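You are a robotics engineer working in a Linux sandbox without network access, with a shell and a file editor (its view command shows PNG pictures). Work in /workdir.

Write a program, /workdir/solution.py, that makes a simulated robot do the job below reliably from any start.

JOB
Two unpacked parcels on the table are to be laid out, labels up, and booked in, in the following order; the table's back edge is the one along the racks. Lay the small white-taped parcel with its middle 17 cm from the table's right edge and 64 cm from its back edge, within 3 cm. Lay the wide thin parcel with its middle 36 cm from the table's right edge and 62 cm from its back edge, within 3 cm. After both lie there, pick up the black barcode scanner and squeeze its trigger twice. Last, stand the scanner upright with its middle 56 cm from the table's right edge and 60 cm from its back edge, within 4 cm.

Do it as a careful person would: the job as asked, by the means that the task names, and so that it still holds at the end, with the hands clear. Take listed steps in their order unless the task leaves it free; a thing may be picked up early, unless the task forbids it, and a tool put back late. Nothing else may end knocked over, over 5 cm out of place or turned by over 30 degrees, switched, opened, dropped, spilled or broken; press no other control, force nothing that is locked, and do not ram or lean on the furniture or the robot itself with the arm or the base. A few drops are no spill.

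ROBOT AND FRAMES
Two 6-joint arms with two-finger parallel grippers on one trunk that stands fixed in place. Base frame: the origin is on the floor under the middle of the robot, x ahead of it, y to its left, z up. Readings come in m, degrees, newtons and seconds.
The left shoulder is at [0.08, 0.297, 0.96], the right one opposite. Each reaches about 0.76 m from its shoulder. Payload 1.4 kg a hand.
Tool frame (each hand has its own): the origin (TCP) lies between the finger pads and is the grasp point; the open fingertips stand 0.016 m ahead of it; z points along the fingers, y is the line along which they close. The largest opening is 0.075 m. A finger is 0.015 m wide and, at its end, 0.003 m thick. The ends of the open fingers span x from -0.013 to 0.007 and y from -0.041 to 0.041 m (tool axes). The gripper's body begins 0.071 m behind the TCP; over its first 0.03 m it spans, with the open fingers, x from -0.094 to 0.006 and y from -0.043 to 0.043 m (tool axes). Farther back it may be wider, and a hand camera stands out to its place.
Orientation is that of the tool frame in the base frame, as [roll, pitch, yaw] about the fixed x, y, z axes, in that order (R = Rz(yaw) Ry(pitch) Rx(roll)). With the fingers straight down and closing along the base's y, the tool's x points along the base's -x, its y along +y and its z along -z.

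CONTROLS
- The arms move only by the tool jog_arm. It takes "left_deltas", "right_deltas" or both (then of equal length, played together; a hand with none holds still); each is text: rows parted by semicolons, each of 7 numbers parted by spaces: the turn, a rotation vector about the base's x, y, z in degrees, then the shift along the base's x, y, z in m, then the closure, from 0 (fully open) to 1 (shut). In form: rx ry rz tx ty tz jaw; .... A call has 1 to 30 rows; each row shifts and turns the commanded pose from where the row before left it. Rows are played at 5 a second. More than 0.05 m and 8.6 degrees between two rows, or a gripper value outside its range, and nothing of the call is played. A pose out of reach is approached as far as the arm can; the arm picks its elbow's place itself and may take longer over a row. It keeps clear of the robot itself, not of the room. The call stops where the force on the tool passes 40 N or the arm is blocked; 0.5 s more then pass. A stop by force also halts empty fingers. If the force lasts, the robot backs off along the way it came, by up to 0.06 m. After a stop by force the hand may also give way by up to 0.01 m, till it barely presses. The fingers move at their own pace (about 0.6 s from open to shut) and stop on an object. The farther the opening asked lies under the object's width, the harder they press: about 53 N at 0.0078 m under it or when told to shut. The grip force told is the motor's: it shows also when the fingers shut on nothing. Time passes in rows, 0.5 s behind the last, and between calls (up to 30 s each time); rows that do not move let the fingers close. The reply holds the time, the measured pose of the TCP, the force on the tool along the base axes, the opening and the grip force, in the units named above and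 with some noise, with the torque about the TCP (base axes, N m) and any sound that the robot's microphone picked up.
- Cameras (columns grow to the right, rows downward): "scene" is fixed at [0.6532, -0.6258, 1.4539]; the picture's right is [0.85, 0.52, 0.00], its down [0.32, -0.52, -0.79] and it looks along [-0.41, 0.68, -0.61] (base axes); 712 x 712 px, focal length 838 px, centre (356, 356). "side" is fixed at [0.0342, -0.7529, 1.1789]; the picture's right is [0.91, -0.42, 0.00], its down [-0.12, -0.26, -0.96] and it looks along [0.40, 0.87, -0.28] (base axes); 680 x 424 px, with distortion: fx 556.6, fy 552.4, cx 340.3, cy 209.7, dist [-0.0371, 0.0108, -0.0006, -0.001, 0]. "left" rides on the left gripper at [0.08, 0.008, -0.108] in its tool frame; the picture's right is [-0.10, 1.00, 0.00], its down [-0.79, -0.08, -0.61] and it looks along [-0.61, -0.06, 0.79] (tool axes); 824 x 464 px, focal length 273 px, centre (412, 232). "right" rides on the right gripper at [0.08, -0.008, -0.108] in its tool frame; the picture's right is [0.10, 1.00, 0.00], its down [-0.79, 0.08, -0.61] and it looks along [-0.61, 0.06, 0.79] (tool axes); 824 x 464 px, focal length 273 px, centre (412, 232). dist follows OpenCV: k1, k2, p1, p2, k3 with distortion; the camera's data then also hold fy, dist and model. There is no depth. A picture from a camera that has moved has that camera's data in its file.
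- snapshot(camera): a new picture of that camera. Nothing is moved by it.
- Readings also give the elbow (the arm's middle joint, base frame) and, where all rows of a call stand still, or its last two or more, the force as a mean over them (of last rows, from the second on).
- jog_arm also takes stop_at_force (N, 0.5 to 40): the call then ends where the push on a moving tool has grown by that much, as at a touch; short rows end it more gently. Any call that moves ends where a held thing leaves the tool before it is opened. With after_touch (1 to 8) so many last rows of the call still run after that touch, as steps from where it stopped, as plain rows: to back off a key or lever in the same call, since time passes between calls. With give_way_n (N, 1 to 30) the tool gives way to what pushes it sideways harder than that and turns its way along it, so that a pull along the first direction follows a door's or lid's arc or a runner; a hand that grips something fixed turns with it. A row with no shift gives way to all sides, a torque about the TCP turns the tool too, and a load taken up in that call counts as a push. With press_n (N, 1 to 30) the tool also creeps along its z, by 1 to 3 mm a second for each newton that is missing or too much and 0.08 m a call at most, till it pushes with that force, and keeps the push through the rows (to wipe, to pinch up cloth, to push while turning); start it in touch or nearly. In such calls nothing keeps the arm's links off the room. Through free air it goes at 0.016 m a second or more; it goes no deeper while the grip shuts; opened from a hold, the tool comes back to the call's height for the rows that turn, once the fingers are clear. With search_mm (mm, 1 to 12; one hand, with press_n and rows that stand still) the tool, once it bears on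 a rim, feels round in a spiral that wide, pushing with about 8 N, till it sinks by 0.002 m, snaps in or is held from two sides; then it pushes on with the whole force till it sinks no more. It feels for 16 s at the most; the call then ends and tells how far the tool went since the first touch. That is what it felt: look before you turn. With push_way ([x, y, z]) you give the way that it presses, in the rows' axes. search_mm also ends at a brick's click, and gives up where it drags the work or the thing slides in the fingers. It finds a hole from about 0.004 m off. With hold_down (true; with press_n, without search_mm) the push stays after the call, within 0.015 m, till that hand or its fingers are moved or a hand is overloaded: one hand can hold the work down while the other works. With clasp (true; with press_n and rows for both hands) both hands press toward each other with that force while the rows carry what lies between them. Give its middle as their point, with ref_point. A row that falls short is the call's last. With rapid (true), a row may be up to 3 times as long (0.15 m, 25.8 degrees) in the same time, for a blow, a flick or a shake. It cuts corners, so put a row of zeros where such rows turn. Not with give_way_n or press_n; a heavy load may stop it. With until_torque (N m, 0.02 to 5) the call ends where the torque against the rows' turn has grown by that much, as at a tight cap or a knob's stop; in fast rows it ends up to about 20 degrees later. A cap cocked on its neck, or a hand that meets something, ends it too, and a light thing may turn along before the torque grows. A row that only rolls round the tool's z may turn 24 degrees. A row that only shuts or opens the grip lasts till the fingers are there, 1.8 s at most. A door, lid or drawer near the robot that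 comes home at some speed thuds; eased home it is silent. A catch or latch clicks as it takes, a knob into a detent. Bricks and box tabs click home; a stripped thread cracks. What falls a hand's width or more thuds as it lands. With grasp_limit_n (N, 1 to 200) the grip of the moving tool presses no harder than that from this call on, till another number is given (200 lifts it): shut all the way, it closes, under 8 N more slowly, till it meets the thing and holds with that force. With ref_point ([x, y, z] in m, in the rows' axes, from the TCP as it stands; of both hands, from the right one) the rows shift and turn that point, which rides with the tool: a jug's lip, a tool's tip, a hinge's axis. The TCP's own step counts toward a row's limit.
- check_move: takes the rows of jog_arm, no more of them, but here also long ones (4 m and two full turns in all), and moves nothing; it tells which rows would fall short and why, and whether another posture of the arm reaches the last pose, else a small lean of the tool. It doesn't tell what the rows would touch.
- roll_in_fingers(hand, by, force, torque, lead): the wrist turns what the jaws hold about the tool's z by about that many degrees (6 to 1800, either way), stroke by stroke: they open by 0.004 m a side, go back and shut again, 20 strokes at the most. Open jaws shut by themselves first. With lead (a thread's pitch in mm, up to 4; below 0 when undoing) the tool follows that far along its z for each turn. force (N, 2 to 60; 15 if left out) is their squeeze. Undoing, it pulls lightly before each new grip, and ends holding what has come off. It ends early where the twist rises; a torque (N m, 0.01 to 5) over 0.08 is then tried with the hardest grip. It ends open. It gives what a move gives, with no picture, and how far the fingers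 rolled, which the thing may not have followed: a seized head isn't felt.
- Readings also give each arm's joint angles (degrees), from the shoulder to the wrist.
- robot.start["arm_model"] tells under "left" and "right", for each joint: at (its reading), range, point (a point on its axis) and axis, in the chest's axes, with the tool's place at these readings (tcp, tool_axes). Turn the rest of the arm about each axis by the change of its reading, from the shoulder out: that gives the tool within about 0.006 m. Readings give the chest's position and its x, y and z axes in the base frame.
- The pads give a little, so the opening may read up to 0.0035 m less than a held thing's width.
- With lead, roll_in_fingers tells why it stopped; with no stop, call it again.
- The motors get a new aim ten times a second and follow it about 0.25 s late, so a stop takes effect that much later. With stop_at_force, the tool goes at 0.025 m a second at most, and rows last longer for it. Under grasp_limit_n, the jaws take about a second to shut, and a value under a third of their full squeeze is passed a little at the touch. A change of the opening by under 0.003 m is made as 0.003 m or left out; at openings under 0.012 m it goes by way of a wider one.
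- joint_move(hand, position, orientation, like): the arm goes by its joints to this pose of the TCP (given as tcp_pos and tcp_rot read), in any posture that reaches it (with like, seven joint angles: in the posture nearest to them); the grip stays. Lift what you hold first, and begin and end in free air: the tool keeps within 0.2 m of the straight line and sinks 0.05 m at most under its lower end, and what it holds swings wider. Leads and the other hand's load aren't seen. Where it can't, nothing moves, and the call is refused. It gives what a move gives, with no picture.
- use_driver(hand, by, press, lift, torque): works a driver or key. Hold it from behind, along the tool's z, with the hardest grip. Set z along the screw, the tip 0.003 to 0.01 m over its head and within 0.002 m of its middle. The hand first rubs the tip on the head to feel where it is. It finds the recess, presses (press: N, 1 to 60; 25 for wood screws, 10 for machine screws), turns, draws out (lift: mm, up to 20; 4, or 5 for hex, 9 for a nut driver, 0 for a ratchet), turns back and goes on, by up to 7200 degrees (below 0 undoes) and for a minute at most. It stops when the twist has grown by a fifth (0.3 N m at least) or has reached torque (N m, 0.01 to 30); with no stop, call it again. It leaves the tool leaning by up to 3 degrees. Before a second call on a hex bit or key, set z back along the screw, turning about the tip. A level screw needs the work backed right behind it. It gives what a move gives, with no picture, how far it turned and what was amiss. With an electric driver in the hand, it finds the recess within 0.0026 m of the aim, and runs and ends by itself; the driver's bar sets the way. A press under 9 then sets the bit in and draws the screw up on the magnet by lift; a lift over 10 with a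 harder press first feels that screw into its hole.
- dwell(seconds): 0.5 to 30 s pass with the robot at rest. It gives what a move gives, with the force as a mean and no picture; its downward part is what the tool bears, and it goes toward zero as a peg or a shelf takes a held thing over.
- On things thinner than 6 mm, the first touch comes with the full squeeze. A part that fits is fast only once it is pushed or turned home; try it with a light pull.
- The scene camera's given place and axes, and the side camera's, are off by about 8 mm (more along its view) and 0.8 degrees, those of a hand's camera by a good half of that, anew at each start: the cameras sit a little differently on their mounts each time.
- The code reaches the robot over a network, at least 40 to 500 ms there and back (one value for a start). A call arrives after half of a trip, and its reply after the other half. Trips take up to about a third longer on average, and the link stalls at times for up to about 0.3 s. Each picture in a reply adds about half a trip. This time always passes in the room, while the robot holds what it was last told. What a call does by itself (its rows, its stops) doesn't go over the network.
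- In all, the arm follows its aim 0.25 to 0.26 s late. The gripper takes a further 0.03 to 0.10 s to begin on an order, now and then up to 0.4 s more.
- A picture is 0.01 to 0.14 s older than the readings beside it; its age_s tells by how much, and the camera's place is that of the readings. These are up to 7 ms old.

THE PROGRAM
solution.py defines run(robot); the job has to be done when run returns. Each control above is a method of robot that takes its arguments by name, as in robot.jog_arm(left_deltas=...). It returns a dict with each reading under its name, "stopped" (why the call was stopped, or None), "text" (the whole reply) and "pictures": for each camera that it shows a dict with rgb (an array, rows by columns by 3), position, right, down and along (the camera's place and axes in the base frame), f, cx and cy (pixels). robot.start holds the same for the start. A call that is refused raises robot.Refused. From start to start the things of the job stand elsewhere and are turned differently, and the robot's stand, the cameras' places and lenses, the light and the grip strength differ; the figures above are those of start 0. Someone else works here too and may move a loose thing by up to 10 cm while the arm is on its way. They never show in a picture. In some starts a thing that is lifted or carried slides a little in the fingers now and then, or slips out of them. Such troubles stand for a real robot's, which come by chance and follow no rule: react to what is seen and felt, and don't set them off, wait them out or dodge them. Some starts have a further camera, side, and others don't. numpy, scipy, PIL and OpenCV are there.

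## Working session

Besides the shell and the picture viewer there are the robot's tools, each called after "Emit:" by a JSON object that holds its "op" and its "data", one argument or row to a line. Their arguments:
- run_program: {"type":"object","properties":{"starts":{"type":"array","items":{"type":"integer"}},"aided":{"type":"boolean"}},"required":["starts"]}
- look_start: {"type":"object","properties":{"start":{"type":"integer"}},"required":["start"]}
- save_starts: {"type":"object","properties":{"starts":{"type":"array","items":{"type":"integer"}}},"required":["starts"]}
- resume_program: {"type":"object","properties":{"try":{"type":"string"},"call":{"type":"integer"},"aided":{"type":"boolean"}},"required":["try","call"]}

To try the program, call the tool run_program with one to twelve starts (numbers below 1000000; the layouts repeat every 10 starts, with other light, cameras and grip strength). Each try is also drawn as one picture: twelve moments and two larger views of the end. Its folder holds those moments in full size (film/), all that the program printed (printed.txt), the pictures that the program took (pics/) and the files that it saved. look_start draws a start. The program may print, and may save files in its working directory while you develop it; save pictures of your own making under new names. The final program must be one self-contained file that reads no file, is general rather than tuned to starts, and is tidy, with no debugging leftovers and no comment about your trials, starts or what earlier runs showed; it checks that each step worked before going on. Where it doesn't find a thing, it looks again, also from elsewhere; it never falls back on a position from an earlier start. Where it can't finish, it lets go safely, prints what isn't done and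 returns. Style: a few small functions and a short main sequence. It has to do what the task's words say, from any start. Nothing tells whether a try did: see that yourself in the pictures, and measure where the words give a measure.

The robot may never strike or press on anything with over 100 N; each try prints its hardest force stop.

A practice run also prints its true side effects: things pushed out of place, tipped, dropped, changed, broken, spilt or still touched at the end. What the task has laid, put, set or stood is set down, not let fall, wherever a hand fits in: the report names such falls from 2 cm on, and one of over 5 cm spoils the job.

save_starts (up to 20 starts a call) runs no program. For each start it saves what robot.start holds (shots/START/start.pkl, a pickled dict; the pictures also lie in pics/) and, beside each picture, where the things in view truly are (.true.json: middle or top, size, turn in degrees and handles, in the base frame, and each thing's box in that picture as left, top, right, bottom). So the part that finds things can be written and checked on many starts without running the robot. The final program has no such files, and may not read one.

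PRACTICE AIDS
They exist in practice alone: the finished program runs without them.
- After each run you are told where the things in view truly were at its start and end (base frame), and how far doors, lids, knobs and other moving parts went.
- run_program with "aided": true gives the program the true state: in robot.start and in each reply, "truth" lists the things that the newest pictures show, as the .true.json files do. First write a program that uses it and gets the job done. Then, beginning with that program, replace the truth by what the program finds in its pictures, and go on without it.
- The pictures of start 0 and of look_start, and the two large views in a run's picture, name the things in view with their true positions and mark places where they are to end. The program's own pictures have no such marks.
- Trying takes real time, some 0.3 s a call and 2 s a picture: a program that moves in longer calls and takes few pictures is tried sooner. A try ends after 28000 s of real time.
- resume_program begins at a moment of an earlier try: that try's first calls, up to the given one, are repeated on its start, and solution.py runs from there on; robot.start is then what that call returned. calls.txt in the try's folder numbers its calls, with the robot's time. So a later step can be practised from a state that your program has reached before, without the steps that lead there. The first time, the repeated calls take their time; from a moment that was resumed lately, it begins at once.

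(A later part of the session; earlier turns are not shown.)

```bash
cd /workdir && wc -l src/*.py && cat mk.sh && cat src/a_geom.py src/b_things.py src/c_arm.py
```

```text
   88 src/a_geom.py
   56 src/b_things.py
  181 src/c_arm.py
  228 src/d_vision.py
  170 src/e_bench.py
   88 src/f_slide.py
  160 src/g_scanner.py
   60 src/h_main.py
 1031 total
#!/bin/bash
cd /workdir; cat src/[a-z]_*.py ${1:+dbg_head.py} $1 > solution.py; python3 -c "import ast;ast.parse(open('solution.py').read())"; wc -l solution.py
"""Slide two parcels to their places, squeeze the scanner's trigger twice and stand the scanner up.

The parcels are too wide for the jaws, so a fingertip presses on them and slides them. The left
hand lifts the scanner by its head and the right hand pinches trigger and handle together.
Things and the hands' own pose errors are measured by fitting outlines to the pictures.
"""
import itertools

import cv2
import numpy as np
from scipy.ndimage import map_coordinates
from scipy.spatial import KDTree
from scipy.spatial.transform import Rotation

AHEAD, LEFT, UP = np.eye(3)


class Trouble(Exception):
    """A step that cannot be finished."""


# ---------------------------------------------------------------- geometry

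def turn(vector):
    return cv2.Rodrigues(np.array(vector, float))[0]


def turn_vector(matrix):
    return Rotation.from_matrix(matrix).as_rotvec()


def heading(vector):
    return np.arctan2(vector[1], vector[0])


def length(vector):
    return np.linalg.norm(vector)


def frame(position=(0, 0, 0), axes=np.eye(3)):
    pose = np.eye(4)
    pose[:3, :3], pose[:3, 3] = axes, position
    return pose


def inverse(pose):
    return np.linalg.inv(pose)


def apply(pose, points):
    return np.asarray(points) @ pose[:3, :3].T + pose[:3, 3]


def moved(pose, shift, spin=(0, 0, 0)):
    """The pose shifted, and turned about its own origin, both in the base's axes."""
    return frame(pose[:3, 3] + shift, turn(spin) @ pose[:3, :3])


def between(start, goal):
    """The shift and the rotation vector that lead from one pose to another."""
    return goal[:3, 3] - start[:3, 3], turn_vector(goal[:3, :3] @ start[:3, :3].T)


def backed(pose, distance):
    return pose @ frame(-distance * UP)


def tool_pose(position, azimuth, tilt, roll=0):
    """Fingers leaning from straight down by tilt toward azimuth (all angles in degrees)."""
    azimuth, tilt, roll = np.radians([azimuth, tilt, roll])
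    return frame(position, turn(UP * azimuth) @ turn(LEFT * (np.pi - tilt)) @ turn(UP * roll))


def box(low, high):
    return np.array(list(itertools.product(*zip(low, high))), float)


def filled(corners, steps=4):
    """Points along all the lines between a convex part's corners."""
    first, second = np.triu_indices(len(corners), 1)
    share = np.linspace(0, 1, steps + 1)[:, None, None]
    return (corners[first] * share + corners[second] * (1 - share)).reshape(-1, 3)


def eased(steps):
    count = int(1.5 * steps) + 1
    return (1 - np.cos(np.pi * np.arange(1, count + 1) / count)) / 2


# ---------------------------------------------------------------- the things

TABLE_HEIGHT = 0.75
TABLE_HALF = np.array([0.4075, 0.632, 0.0])
# Weights on the logarithms of red, green and blue that make a thing stand out by about 1.
COLOURS = BROWN, BLACK, CLOTH, BLUISH = (2, -1, -1), (-0.7, -0.3, 0), (-1.3, 0.7, 2.7), (0.4, -5, 5.8)


class Thing:
    """A rigid thing of convex parts, with labels of another colour; its origin is the middle of its underside."""

    def __init__(self, name, colour, parts, labels=(), spacing=0.004):
        self.name, self.colour, self.parts, self.labels, self.spacing = name, colour, parts, labels, spacing
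        corners = np.concatenate(parts)
        self.middle = (corners.min(0) + corners.max(0)) / 2
        self.radius = np.linalg.norm(corners - self.middle, axis=1).max()
        self.points, self.pose = np.concatenate([filled(box(part.min(0), part.max(0)), 7) for part in parts]), None

    @property
    def place(self):
        return apply(self.pose, self.middle)

    def labels_facing(self, pose, eye):
        eye = apply(inverse(pose), eye)
        return [label for label in self.labels if (eye - label.mean(0)) @ (label.mean(0) - self.middle) > 0]

    def distance(self, points):
        """How far the nearest of the points is from the boxes round the parts."""
        local = apply(inverse(self.pose), points)
        beyond = np.array([np.maximum(part.min(0) - local, local - part.max(0)) for part in self.parts])
        return (np.linalg.norm(np.maximum(beyond, 0), axis=2) + np.minimum(beyond.max(2), 0)).min()


def make_table():
    return Thing("table", CLOTH, [filled(box(-TABLE_HALF, TABLE_HALF)[::2], 40)], spacing=0.008)


def make_parcel(name, size, label, white_tape=0):
    (x, y, z), (u, v), w = np.array(size) / [2, 2, 1], np.array(label) / 2, white_tape / 2
    tapes = [box([-x, -w, z], [x, w, z]), box([-x, -w, 0], [-x, w, z]), box([x, -w, 0], [x, w, z])] if w else []
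    return Thing(name, BROWN, [box([-x, -y, 0], [x, y, z])], [box([-u, -v, z], [u, v, z])] + tapes)


def make_scanner():
    """Foot, handle and rounded head; x points the way the trigger faces."""
    ring = np.linspace(0, 2 * np.pi, 16, endpoint=False)
    handle = [(x + long * np.cos(a), wide * np.sin(a), z) for a in ring
              for x, z, long, wide in ((-0.010, 0.003, 0.0188, 0.0175), (0.0053, 0.145, 0.0174, 0.0153))]
    corners = ((0.050, 0.183, 0), (0.004, 0.1685, 0.0146), (-0.0025, 0.160, 0.008), (0.050, 0.152, 0))
    head = [(x + reach * np.cos(a), side * (0.0255 + 0.007 * np.sin(b)), z + reach * np.sin(a))
            for k, (x, z, radius) in enumerate(corners) for a in (k + np.linspace(0, 1, 4)) * np.pi / 2
            for b in np.linspace(0, np.pi / 2, 3) for reach in [radius + 0.007 * np.cos(b)] for side in (-1, 1)]
    foot = box([-0.057, -0.0275, 0], [0.0455, 0.0275, 0.003])
    return Thing("scanner", BLACK, [foot, np.array(handle), np.array(head)])


# ---------------------------------------------------------------- the arms

OPENING, ON_HEAD, SQUEEZED = 0.075, (0.058, 0.072), (0.045, 0.057)
LINKS = np.array([[0, 0, 0], [0.02, 0, 0], [0, 0, 0.264], [0.245, 0, 0.06], [0.074, 0, 0], [0, 0, 0]])
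AXES = np.array([UP, LEFT, LEFT, LEFT, UP, AHEAD])
TOOL = frame([0.1663, 0, -0.044], turn(LEFT * np.pi / 2))
LIMITS = np.radians([[-140, -88, -65, -88, -85, -118], [140, 118, 85, 88, 85, 118]])
STIFFNESS = np.array([80, 80, 80, 10, 10, 10])
SLACK = np.radians([0.2, 0.55, 0.42, 0.38, 0.24, 0.28])
LINK_SHAPES = (box([-0.04, -0.05, -0.05], [0.04, 0.05, 0.31]), box([-0.04, -0.045, 0], [0.28, 0.045, 0.1]),
               box([-0.035, -0.045, -0.035], [0.105, 0.045, 0.09]))
HAND_SHAPES = (box([-0.095, -0.047, -0.08], [0.008, 0.047, -0.056]), box([-0.075, -0.031, -0.2], [-0.013, 0.031, -0.08]),
               box([0.066, -0.018, -0.138], [0.103, 0.018, -0.102]))
FINGER = np.array([[0.007, 0, 0.016], [-0.002, 0, 0.016], [0.007, 0.003, 0.016], [0.007, 0, -0.058],
                   [0.007, 0.035, -0.042], [0.007, 0.035, -0.058], [-0.094, 0, -0.044], [-0.094, 0.033, -0.05]])

FINGERTIP = np.array([[0.005, 0, 0.016], [0.005, 0.0027, 0.016], [-0.0025, 0, 0.016], [-0.0025, 0.0027, 0.016],
                      [0.007, 0, -0.012], [0.007, 0.0056, -0.012], [-0.027, 0, -0.012]])


def both_sides(shape, opening):
    return [(shape + LEFT * opening / 2) * [1, side, 1] for side in (-1, 1)]


def chain(base, q):
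    """The frames of the six links, and last the tool's."""
    frames = [frame(base)]
    for link, axis, angle in zip(LINKS, AXES, q):
        frames.append(frames[-1] @ frame(link, turn(axis * angle)))
    return frames[1:] + [frames[-1] @ TOOL]


def joint_angles(base, pose):
    """The joint angles for a tool pose, and by how much the elbow could still stretch (m)."""
    wrist = pose @ inverse(TOOL)
    x, y, z = wrist[:3, 3] - base
    swing = np.arctan2(y, x)
    m = turn(-UP * swing) @ wrist[:3, :3]
    pitch = np.arctan2(-m[2, 0], m[0, 0])
    out, up = np.hypot(x, y) - LINKS[1, 0] - LINKS[4, 0] * np.cos(pitch), z + LINKS[4, 0] * np.sin(pitch)
    upper, fore = length(LINKS[2]), length(LINKS[3])
    bend = np.arccos(np.clip((out ** 2 + up ** 2 - upper ** 2 - fore ** 2) / (2 * upper * fore), -1, 1))
    shoulder = np.arctan2(out, up) - np.arctan2(fore * np.sin(bend), upper + fore * np.cos(bend))
    elbow = bend - np.arctan2(LINKS[3, 0], LINKS[3, 2])
    q = [swing, shoulder, elbow, pitch - shoulder - elbow, np.arcsin(np.clip(m[1, 0], -1, 1)), np.arctan2(-m[1, 2], m[1, 1])]
    return np.array(q), upper + fore - np.hypot(out, up)


class Arm:
    """One arm. Joint angles are those that the motors read; poses are those of the real fingers.

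    The two differ by the flaws (offsets of the six joints and of the base), which are learnt from
    the pictures, and by a small remaining error in the tool's frame.
    """

    def __init__(self, robot, side):
        self.robot, self.side, self.sign = robot, side, 1 if side == "left" else -1
        self.base = np.array([0.06, 0.3 * self.sign, 0.96])
        self.flaws, self.doubt = np.zeros(9), np.diag([0.044] * 6 + [0.01] * 3) ** 2
        self.way, self.spring, self.jaw = np.zeros(6), np.zeros(6), 0.0
        self.held, self.other, self.model, self.error = None, None, np.eye(4), np.eye(4)
        self.read(robot.start)
        self.mount = inverse(self.pose) @ camera_pose(robot.start["pictures"][side])

    def read(self, reply):
        axes = Rotation.from_euler("xyz", reply[self.side + "_tcp_rot"], degrees=True).as_matrix()
        self.q, _ = joint_angles(self.base, frame(reply[self.side + "_tcp_pos"], axes))
        self.opening = reply[self.side + "_opening"]
        self.update(self.links(self.q)[-1], self.error)
        if self.held and self.opening < ON_HEAD[0]:
            self.held = None
            raise Trouble("the scanner has slipped out of the fingers")

    def update(self, model, error):
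        if self.held:
            self.held.pose = model @ error @ inverse(self.pose) @ self.held.pose
        self.model, self.error = model, error

    @property
    def pose(self):
        return self.model @ self.error

    @pose.setter
    def pose(self, pose):
        self.update(self.model, inverse(self.model) @ pose)

    @property
    def parked(self):
        return self.q[0] * self.sign > np.radians(55) and self.q[1] < np.radians(10)

    def links(self, q):
        return chain(self.base + self.flaws[6:], q + self.flaws[:6])

    def slopes(self, q):
        """How the tool shifts and turns with each joint."""
        *links, tool = self.links(q)
        axes = np.array([link[:3, :3] @ axis for link, axis in zip(links, AXES)])
        return np.c_[np.cross(axes, tool[:3, 3] - np.array(links)[:, :3, 3]), axes].T

    def learn(self):
        """Put the likely share of the hand's present error down to the flaws (a Kalman step)."""
        slopes, doubt = np.c_[self.slopes(self.q), np.eye(6, 3)], self.doubt + np.diag([0.0035] * 6 + [0] * 3) ** 2
        gain = doubt @ slopes.T @ inverse(slopes @ doubt @ slopes.T + np.diag([0.003] * 3 + [0.012] * 3) ** 2)
        self.flaws += gain @ np.concatenate(between(self.model, self.pose))
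        self.doubt, model = doubt - gain @ slopes @ doubt, self.links(self.q)[-1]
        self.update(model, inverse(model) @ self.pose)

    def solve(self, pose):
        """Joint angles for a pose, and the degrees they keep from their limits (below 0: out of reach)."""
        q, stretch = joint_angles(self.base + self.flaws[6:], pose @ inverse(self.error))
        q -= self.flaws[:6]
        return q, np.degrees(min(7 * (stretch - 0.002), (q - LIMITS[0]).min(), (LIMITS[1] - q).min()))

    def margin(self, *poses):
        return min(self.solve(pose)[1] for pose in poses)

    def parts(self, q, opening):
        """The corners of the arm's convex parts, in the base frame."""
        frames = self.links(q)
        return ([apply(link, shape) for link, shape in zip(frames[1:], LINK_SHAPES)]
                + [apply(frames[-1] @ self.error, shape) for shape in (*HAND_SHAPES, *both_sides(FINGER, opening))])

    def points(self, q):
        """Points all over the arm and what it holds."""
        points = [filled(part, 7) for part in self.parts(q, self.opening)]
        if self.held:
            points.append(apply(self.links(q)[-1] @ inverse(self.model) @ self.held.pose, self.held.points))
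        return np.concatenate(points)

    def follow(self, path, forces=None):
        """Play joint angles, one set a row, allowing for the joints' friction and for a push on the work."""
        last, rows, before = chain(self.base, self.q + self.way * SLACK + self.spring)[-1], [], self.q
        for k, q in enumerate(path):
            moving = np.abs(q - before) > np.radians(0.12)
            self.way, before = np.where(moving, np.sign(q - before), self.way), np.where(moving, q, before)
            self.spring = np.zeros(6) if forces is None else forces[k] @ self.slopes(q)[:3] / STIFFNESS
            aim = chain(self.base, q + self.way * SLACK + self.spring)[-1]
            shift, spin = between(last, aim)
            count = int(max(length(shift) / 0.045, length(spin) / 0.14)) + 1
            rows += [np.r_[np.degrees(spin) / count, shift / count, self.jaw]] * count
            last = aim
        return self.play(rows)

    def play(self, rows, **options):
        for first in range(0, len(rows), 30):
            text = "; ".join(" ".join(f"{value:.5f}" for value in row) for row in rows[first:first + 30])
            reply = self.robot.jog_arm(**{self.side + "_deltas": text}, **options)
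            stopped = reply["stopped"] or "out of reach" in reply["text"]
            if stopped:
                self.way, self.spring = np.zeros(6), np.zeros(6)
                print("BLOCKED", self.side, reply["stopped"], [l for l in reply["text"].splitlines() if "reach" in l])
            for arm in (self, self.other):
                arm.read(reply)
            if stopped:
                return False
        return True

    def line(self, goal, step):
        """Joint angles along a straight line that begins and ends gently."""
        shift, spin = between(self.pose, goal)
        path = [self.solve(moved(self.pose, share * shift, share * spin))
                for share in eased(max(length(shift), 0.25 * length(spin)) / step)]
        if min(margin for _, margin in path) < -3:
            raise Trouble(f"the {self.side} arm cannot reach far enough")
        return [q for q, _ in path]

    def move(self, goal, step=0.02, within=0.003):
        """Go straight to a pose and make up for what the soft joints leave over."""
        for _ in range(4):
            self.follow(self.line(goal, step))
            shift, spin = between(self.pose, goal)
            if max(length(shift), 0.1 * length(spin)) < within:
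                return
            if length(shift) > 0.025:
                raise Trouble(f"the {self.side} hand is held up on its way")

    def grip(self, opening, rows=5, **options):
        self.jaw = 1 - opening / OPENING
        self.play([np.r_[np.zeros(6), self.jaw]] * rows, **options)
```

```bash
cd /workdir && cat src/d_vision.py src/e_bench.py
```

```text
# ---------------------------------------------------------------- seeing

WORK_AREA = np.array([(x, y, TABLE_HEIGHT) for x in np.arange(0.38, 0.62, 0.01) for y in np.arange(-0.34, 0.5, 0.01)])


def camera_pose(picture):
    axes = np.c_[picture["right"], picture["down"], picture["along"]]
    return frame(picture["position"], turn(turn_vector(axes)))


class Pinhole:
    def __init__(self, pose, focal, size, centre):
        self.pose, self.focal, self.size, self.centre = pose, focal, np.array(size), np.array(centre)

    @property
    def matrix(self):
        return np.c_[[self.focal, 0, 0], [0, self.focal, 0], [*self.centre, 1]] @ self.pose[:3, :3].T

    def pixels(self, local):
        return self.centre + self.focal * local[..., :2] / np.maximum(local[..., 2:], 0.005)

    def cover(self, parts, pose=np.eye(4), rim=0):
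        """The pixels that convex parts take up, with a rim."""
        mask, relative = np.zeros(self.size[::-1], np.uint8), inverse(self.pose) @ pose
        for part in parts:
            local = apply(relative, part)
            if (local[:, 2] > 0.02).sum() > 2:
                hull = cv2.convexHull(np.int32(self.pixels(local[local[:, 2] > 0.02]).round()))
                cv2.fillConvexPoly(mask, hull, 1)
        return cv2.dilate(mask, np.ones((2 * rim + 1, 2 * rim + 1), np.uint8)) > 0

    def toward(self, point, radius, grain):
        """A camera in the same place that looks straight at a point, with pixels of a given size there."""
        ray, half = point - self.pose[:3, 3], int(radius / grain)
        axes = Rotation.align_vectors([ray], [UP])[0].as_matrix()
        return Pinhole(frame(self.pose[:3, 3], axes), length(ray) / grain, [2 * half + 1] * 2, [half] * 2)


class FixedCamera:
    def __init__(self, picture):
        self.side, self.pose, self.mount = "scene", camera_pose(picture), np.eye(4)


class View(Pinhole):
    """A picture, what carries its camera, and where the arms hide the scene."""

    def __init__(self, picture, carrier, arms=()):
        self.carrier, self.focal = carrier, picture["f"]
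        self.centre = np.array([picture["cx"], picture["cy"]]) - 0.5
        self.logs = np.log(cv2.GaussianBlur(np.float32(picture["rgb"]), (0, 0), 0.8) + 10)
        self.size = np.array(self.logs.shape[1::-1])
        self.arms = self.cover([filled(part) for arm in arms for part in arm.parts(arm.q, arm.opening)], rim=4)
        self.shade = {colour: self.standout(colour) for colour in COLOURS}

    @property
    def pose(self):
        return self.carrier.pose @ self.carrier.mount

    def sample(self, image, pixels):
        return map_coordinates(image, np.moveaxis(pixels, -1, 0)[::-1], order=1, cval=np.nan)

    def at(self, image, points):
        return self.sample(image, self.pixels(apply(inverse(self.pose), points)))

    def standout(self, colour):
        """How much more each pixel has of a colour than the table's cloth; not a number where the arms are."""
        shade = np.where(self.arms, np.nan, self.logs @ np.float32(colour))
        return shade - np.nanpercentile(np.r_[self.at(shade, WORK_AREA), np.nanmedian(shade)], 40)

    def mask(self, thing, hiding):
        """Two layers: where the picture has the thing's colour, and where nothing known is in the way."""
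        share = np.clip((self.shade[thing.colour] - 0.45) / 0.4, 0, 1)
        for other in hiding:
            if other is not thing:
                share[self.cover(other.parts, other.pose)] = np.nan
        return np.float32(np.dstack([np.nan_to_num(share), np.isfinite(share)]))

    def match(self, mask, thing, poses, shifts, grain):
        """For each pose and shift: how much of the silhouette and of a rim round it is coloured, and is in sight."""
        middle, sums = apply(poses[0], thing.middle), np.zeros((len(poses), 4, len(shifts)))
        if apply(inverse(self.pose), middle)[2] < 0.3 * length(middle - self.pose[:3, 3]):
            return sums
        wide, close = (self.toward(middle, 1.1 * thing.radius + 0.015 + more, grain) for more in (length(shifts[0]), 0))
        layers = cv2.split(cv2.GaussianBlur(cv2.warpPerspective(mask, wide.matrix @ inverse(self.matrix), wide.size), (0, 0), 0.7))
        corners = wide.pixels(apply(inverse(wide.pose), middle + shifts)) - close.centre
        for k, pose in enumerate(poses if layers[0].sum() * grain ** 2 > 0.0005 else ()):
            inside = close.cover(thing.parts, pose) & ~close.cover(thing.labels_facing(pose, self.pose[:3, 3]), pose)
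            rim = close.cover(thing.parts, pose, rim=round(0.013 / grain)) & ~inside
            sums[k] = [self.sample(cv2.matchTemplate(layer, np.float32(area / area.sum()), cv2.TM_CCORR), corners)
                       for area in (inside, rim) for layer in layers]
        return np.nan_to_num(sums)

    def align(self, pairs):
        """Turn the camera on the spot so that what it saw at the first of each pair of points lies at the second."""
        eye = self.pose[:3, 3]
        rays = (np.reshape(pairs, (-1, 2, 3)) - eye)
        rays /= np.linalg.norm(rays, axis=2, keepdims=True)
        rays = rays[(rays[:, 0] * rays[:, 1]).sum(1) > np.cos(np.radians(12))]
        seen, true = (np.r_[rays[:, k], 0.05 * np.eye(3)] for k in (0, 1))
        spin = Rotation.align_vectors(true, seen)[0].as_rotvec()
        self.carrier.pose = moved(self.pose, 0, spin) @ inverse(self.carrier.mount)

    def cloth_edge(self, lines, inward):
        """For each line: how clearly the table's top ends there."""
        gaps = np.array([0.004, 0.01, 0.02])[:, None, None, None] * inward
        inner, outer = self.at(self.shade[CLOTH], lines + gaps), self.at(self.shade[CLOTH], lines - gaps)
        on_top = np.clip(self.at(self.shade[BLUISH], lines + gaps) / 0.5 + 1.3, 0, 1) * np.clip(inner / 0.4 + 1.5, 0, 1)
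        return np.nan_to_num(on_top * np.clip((inner - outer) / 0.4, -1, 1)).mean((0, 2))

    def outline(self, thing):
        """Points on the outlines of a thing's parts (camera frame), outward normals and part numbers."""
        points, normals, numbers = [np.zeros((0, 3))], [np.zeros((0, 2))], []
        for number, part in enumerate(thing.parts):
            local = apply(inverse(self.pose) @ thing.pose, part)
            local = local[local[:, 2] > 0.02]
            if len(local) < 3:
                continue
            hull = local[cv2.convexHull(np.float32(self.pixels(local)), returnPoints=False)[:, 0]]
            edges = np.roll(hull, -1, 0) - hull
            across = (np.roll(self.pixels(hull), -1, 0) - self.pixels(hull))[:, ::-1] * [1, -1]
            ends = np.cumsum(np.linalg.norm(edges, axis=1))
            along = np.arange(0, ends[-1], thing.spacing)
            k = np.searchsorted(ends, along, side="right")
            points.append(hull[k] + edges[k] * (1 - (ends[k] - along) / np.linalg.norm(edges[k], axis=1))[:, None])
            normals.append(across[k] / (np.linalg.norm(across[k], axis=1, keepdims=True) + 1e-9))
            numbers += [number] * len(k)
        return np.concatenate(points), np.concatenate(normals), np.array(numbers)

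    def edges(self, thing, hiding, reach):
        """Look across the free stretches of the thing's outline for its edges.

        Gives the outline's points, the directions looked in, how far off each edge is (m),
        how exactly that can be told (m) and how clear the edge is (0 to 1).
        """
        points, normals, numbers = self.outline(thing)
        pixels, shade = self.pixels(points), self.shade[thing.colour]
        labels = self.cover(thing.labels_facing(thing.pose, self.pose[:3, 3]), thing.pose, 1)
        keep = np.isfinite(self.sample(shade, pixels)) & (self.sample(np.float32(labels), pixels) < 0.5)
        for other in hiding:
            for number, part in enumerate(other.parts):
                covered = self.sample(np.float32(self.cover([part], other.pose, 2)), pixels) > 0
                keep &= ~covered | ((numbers == number) & (other is thing))
        points, normals, pixels, depth = points[keep], normals[keep], pixels[keep], points[keep, 2]
        offsets = (reach * self.focal * (1 / depth + 0.7) + 1)[:, None] * np.linspace(-1, 1, 33)
        inside, outside = (self.sample(shade, pixels[:, None] + (offsets + side)[..., None] * normals[:, None])
                           for side in (-1.5, 1.5))
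        drop = np.nan_to_num(inside - outside)
        best = np.argmax(drop * (1 - 0.5 * np.linspace(-1, 1, 33) ** 2), axis=1)[:, None]
        peak = np.take_along_axis(drop, best, 1)
        near = np.abs(offsets - np.take_along_axis(offsets, best, 1)) < 2.5
        weights = np.maximum(drop - 0.6 * peak, 0) * near + 1e-9
        miss = (weights * offsets).sum(1) / weights.sum(1) * depth / self.focal
        pull = np.c_[normals, -(normals * points[:, :2]).sum(1) / depth]
        return (apply(self.pose, points), pull @ self.pose[:3, :3].T, miss,
                np.hypot(0.0006, 0.7 * depth / self.focal), np.clip(3 * peak[:, 0] - 0.3, 0, 1))


def locate(views, thing, spots, turns, reach, hiding, grain=0.004):
    """Match the thing's silhouette, turned by each of the angles, within reach of each of the poses.

    Gives the best score (1 is perfect) and that pose.
    """
    steps = np.arange(-reach, reach + grain / 2, grain)
    shifts, best = np.array([(x, y, 0) for x in steps for y in steps]), (0, spots[0])
    masks = [view.mask(thing, hiding) for view in views]
    for spot in spots:
        poses = [moved(spot @ frame(thing.middle), 0, UP * np.radians(angle)) @ frame(-thing.middle) for angle in turns]
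        sums = sum(view.match(mask, thing, poses, shifts, grain) for view, mask in zip(views, masks))
        scores = sums[:, 0] / (sums[:, 1] + 0.2) - sums[:, 2] / (sums[:, 3] + 0.1)
        k, j = np.unravel_index(scores.argmax(), scores.shape)
        if scores[k, j] > best[0]:
            best = scores[k, j], moved(poses[k], shifts[j])
    return best


def search(views, thing, spots, hiding):
    """Locate a thing round the spots in any turn, first roughly and then finely."""
    _, rough = locate(views, thing, spots, range(0, 180 if thing.labels else 360, 15), 0.049, hiding, 0.007)
    return locate(views, thing, [rough], range(-12, 13, 4) if thing.labels else range(0, 360, 6), 0.018, hiding, 0.003)


def locate_table(views):
    """Find the table's front and right edges; gives the weaker one's score and the table's pose."""
    best = 0, 0, None
    for angle in np.radians(range(-6, 7, 2)):
        ahead, left, _ = turn(UP * angle).T
        places, scores = [], []
        for inward, along, offsets, span in ((ahead, left, np.arange(0.15, 0.5, 0.004), np.linspace(-0.3, 0.6, 50)),
                                             (left, ahead, np.arange(-0.7, -0.2, 0.004), np.linspace(0.4, 0.8, 25))):
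            lines = offsets[:, None, None] * inward + span[:, None] * along + TABLE_HEIGHT * UP
            found = sum(view.cloth_edge(lines, inward) for view in views)
            places.append(offsets[found.argmax()])
            scores.append(found.max())
        if sum(scores) > best[0]:
            best = sum(scores), min(scores), frame(axes=turn(UP * angle)) @ frame([*places, TABLE_HEIGHT] + TABLE_HALF)
    return best[1:]


def leeway(shift, degrees, level=False):
    """How far a body may be from its assumed pose; a level one stays flat on the table."""
    return np.repeat([shift, np.radians(degrees)], 3) * ([1, 1, 0, 0, 0, 1] if level else 1)


def fit(views, things, hiding, free, reaches=(0.012, 0.009, 0.006, 0.004, 0.003)):
    """Move the free bodies, things and cameras alike, until the things' outlines lie on the pictures' edges.

    Gives for each thing the share of its visible outline that found an edge.
    """
    scale, total = np.concatenate(list(free.values())), np.zeros(6 * len(free))
    for reach in reaches:
        found = [(view, thing, *view.edges(thing, hiding, reach)) for view in views for thing in things]
        slopes = np.concatenate([
            np.hstack([((thing in (body, getattr(body, "held", None))) - (body is view.carrier))
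                       * np.c_[pull, np.cross(points - body.pose[:3, 3], pull)] for body in free])
            for view, thing, points, pull, *_ in found]) * scale
        miss, spread, clear = (np.concatenate([each[k] for each in found]) for k in (4, 5, 6))
        step = np.zeros(len(total))
        for width in (0.7, 0.4, 0.25, 0.15):
            weights = 0.2 * clear / spread ** 2 / (1 + ((miss - slopes @ step) / (spread + width * reach)) ** 2) ** 2
            step = np.linalg.solve(slopes.T * weights @ slopes + np.eye(len(total)), slopes.T * weights @ miss - total)
        total += step
        for body, change in zip(free, (step * scale).reshape(-1, 2, 3)):
            body.pose = moved(body.pose, *change)
    hits = clear * (np.abs(miss - slopes @ step) < 2 * spread)
    owners = np.concatenate([np.full(len(each[4]), things.index(each[1])) for each in found])
    return {thing: hits[owners == k].sum() / ((owners == k).sum() + 10) for k, thing in enumerate(things)}



# ---------------------------------------------------------------- the bench: what stands where, and how to get there

SPOTS = [frame([x, y, TABLE_HEIGHT]) for x in np.arange(0.33, 0.7, 0.09) for y in np.arange(-0.36, 0.6, 0.09)]
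FOUND, SURE = 0.35, 0.5


class Bench:
    def __init__(self, robot):
        self.robot, self.camera = robot, FixedCamera(robot.start["pictures"]["scene"])
        self.arms = self.left, self.right = Arm(robot, "left"), Arm(robot, "right")
        self.left.other, self.right.other, self.busy = self.right, self.left, self.right
        self.table, self.scanner, self.squeezes = make_table(), make_scanner(), 0
        self.sack = Thing("mail sack", None, [box([-0.04, -0.25, 0], [0.4, 0.35, 0.3])])
        self.parcels = self.wide, self.small = (
            make_parcel("wide thin parcel", [0.195, 0.1254, 0.0414], [0.11, 0.07]),
            make_parcel("small white-taped parcel", [0.145, 0.0804, 0.0514], [0.1, 0.066], white_tape=0.048))

    @property
    def things(self):
        return [thing for thing in (self.wide, self.small, self.scanner) if thing.pose is not None]

    def view(self, carrier, masked=True):
        picture = self.robot.snapshot(camera=carrier.side)["pictures"][carrier.side]
        return View(picture, carrier, self.arms if masked else ())

    def calibrate(self, arm):
        """Find out how the hand's camera really sits from where it sees the fingertips."""
        view, tips = self.view(arm, masked=False), Thing("tips", BLACK, both_sides(FINGERTIP, arm.opening), spacing=0.001)
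        tips.pose = arm.pose
        if fit([view], [tips], [], {tips: leeway(0.004, 0.5)}, (0.009, 0.007, 0.005, 0.003, 0.002))[tips] > 0.4:
            arm.mount = inverse(tips.pose) @ view.pose

    def find_parcels(self, view):
        """Search one picture for both parcels; gives their scores and poses."""
        found = {}
        for parcel in self.parcels:
            _, parcel.pose = found[parcel] = search([view], parcel, SPOTS, found)
        return found

    def line_up(self, views):
        """Find the parcels in each picture by itself, and correct the cameras until they agree."""
        sights = [self.find_parcels(view) for view in views]
        best = max(sights, key=lambda found: min(score for score, _ in found.values()))
        for view, found in zip(views, sights):
            view.align([(apply(pose, parcel.middle), apply(best[parcel][1], parcel.middle))
                        for parcel, (score, pose) in found.items() if score > FOUND])
        for parcel in self.parcels:
            parcel.pose = best[parcel][1]
        free = {self.camera: leeway(0.008, 1.2), **dict.fromkeys(self.arms, leeway(0.008, 3)),
                **dict.fromkeys(self.parcels, leeway(0.05, 10, level=True))}
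        fit(views, self.parcels, self.parcels, free, (0.02, 0.015, 0.012, 0.009, 0.006, 0.004))
        return free

    def survey(self):
        """Find everything afresh, and with it how far each camera is off; from other places if need be."""
        for tilt, apart in ((10, 0.25), (16, 0.3), (22, 0.2)):
            for arm in self.arms:
                self.park(arm)
            views = [self.view(self.camera)]
            for arm in self.arms:
                self.travel(arm, tool_pose([0.3 + 0.003 * tilt, apart * arm.sign, 1.02], -tilt * arm.sign, tilt))
            views += [self.view(arm) for arm in self.arms]
            known = {body: body.pose for body in (self.camera, *self.arms, self.table, self.scanner, *self.parcels)}
            if self.recognise(views):
                return [arm.learn() for arm in self.arms]
            for body, pose in known.items():
                body.pose = pose
        raise Trouble("the table, the parcels and the scanner are not all to be seen")

    def recognise(self, views):
        free = self.line_up(views)
        edges, self.table.pose = locate_table(views)
        score, self.scanner.pose = search(views, self.scanner, SPOTS, self.parcels)
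        free.update(dict.fromkeys([self.table, self.scanner], leeway(0.03, 5, level=True)))
        shares = fit(views, [self.table, *self.things], self.things, free)
        print('SURVEY', round(edges, 2), round(score, 2), np.round(list(shares.values()), 2)); self.views = views
        return edges > 0.6 and score > FOUND and min(shares.values()) > 0.6

    def refine(self, views, things, reaches=(0.012, 0.009, 0.006, 0.004, 0.003)):
        hands = {view.carrier: leeway(0.006, 1.5) for view in views if view.carrier in self.arms}
        free = {thing: leeway(0.002, 3) if thing is self.left.held else leeway(0.02, 10, level=True) for thing in things}
        return fit(views, [self.table, *things], self.things, {**free, **hands}, reaches)

    def look(self, *arms):
        """Bring the poses of the things and of these hands up to date; gives the things that were seen."""
        views, seen = [self.view(carrier) for carrier in (self.camera, *arms)], []
        expected = {thing: thing.pose for thing in self.things}
        self.refine(views, self.things, (0.02, 0.014, 0.009, 0.006))
        log = ''
        for thing in self.things:
            if thing is self.left.held:
                seen.append(thing)
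                continue
            score, pose = locate(views, thing, [thing.pose], range(-10, 11, 5), 0.028, self.things)
            near = score
            if score < SURE:
                spots = [moved(expected[thing], [x, y, 0]) for x in (-0.09, 0, 0.09) for y in (-0.09, 0, 0.09)]
                farther = search(views, thing, spots, self.things)
                score, pose = farther if farther[0] > max(FOUND, score) + 0.08 else (score, pose)
            log += f' {near:.2f}' + f'>{score:.2f}' * int(score > near)
            thing.pose = pose if score > FOUND else expected[thing]
            seen += [thing] if score > FOUND else []
        shares = self.refine(views, seen)
        for arm in arms:
            arm.learn()
        print('   look', log, np.round(list(shares.values()), 2)); self.views = views
        return [thing for thing in seen if shares[thing] > 0.5]

    def sight(self, thing, arm):
        """Whether the thing shows from where the hand is; if not, it is looked for with the arms out of the way."""
        if thing in self.look(*(each for each in self.arms if each is arm or each.held)):
            return True
        self.park(arm)
        if thing not in self.look():
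            self.survey()
        return False

    def room(self, arm, q, ignore=()):
        """How far the arm at these joint angles keeps from the table, all that stands on it and the other arm."""
        points, other = arm.points(q), arm.other
        gaps = [thing.distance(points) for thing in self.things if thing not in (*ignore, arm.held)]
        if self.table.pose is not None:
            self.sack.pose = self.table.pose
            gaps.append(self.sack.distance(points))
        if not other.parked and other not in ignore:
            gaps.append(KDTree(other.points(other.q)).query(points, distance_upper_bound=0.1)[0].min())
        return min([points[:, 2].min() - TABLE_HEIGHT, *gaps])

    def choose(self, choices, ignore=(), least=0.01):
        """Pick among (merit, [(arm, pose), ...]) with joint margins and free room counted in; gives its first pair."""
        rated = [(merit, min(arm.margin(pose) for arm, pose in stages), stages) for merit, stages in choices]
        best = -np.inf, (None, None)
        for merit, margin, stages in sorted(rated, key=lambda choice: -choice[0] - min(choice[1], 10)):
            merit += min(margin, 10)
            if margin > 3 and merit > best[0]:
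                room = min(self.room(arm, arm.solve(pose)[0], [*ignore, *self.arms]) for arm, pose in stages)
                merit -= 600 * max(0.035 - room, 0)
                best = (merit, stages[0]) if room > least and merit > best[0] else best
        return best[1]

    def spot(self, from_right, from_back):
        return apply(self.table.pose, [TABLE_HALF[0] - from_back, from_right - TABLE_HALF[1], 0])

    def travel(self, arm, goal):
        """Go to a pose by the joints, raising or folding the arm as far as the things on the way ask for."""
        end, margin = arm.solve(goal)
        if margin < 0:
            raise Trouble(f"the {arm.side} arm cannot reach far enough")
        needed = min(0.04, *(self.room(arm, q) - 0.004 for q in (arm.q, end)))
        for lift, fold in itertools.product(np.radians(range(0, 51, 10)), (0, 0.6, 1)):
            share = eased((np.abs(end - arm.q) @ [0.5, 0.5, 0.4, 0.3, 0.3, 0.15] + lift) / 0.06 + 1)[:, None]
            path = arm.q + share * (end - arm.q) - lift * np.sqrt(4 * share * (1 - share)) * [0, 1, -fold, 0, 0, 0]
            path = np.clip(path, *LIMITS)
            if all(self.room(arm, q) > needed for q in path):
                arm.follow(path)
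                return arm.move(goal, within=0.005)
        raise Trouble(f"the {arm.side} arm finds no free way")

    def park(self, arm):
        self.travel(arm, tool_pose([0.17, 0.55 * arm.sign, 1.02], 66 * arm.sign, 10))

    def take(self, arm, opening=None):
        """Make this the working arm, with the other one out of the way."""
        if not arm.other.parked:
            self.park(arm.other)
        if opening is not None and abs(arm.opening - opening) > 0.003:
            arm.grip(opening)
        self.busy = arm
```

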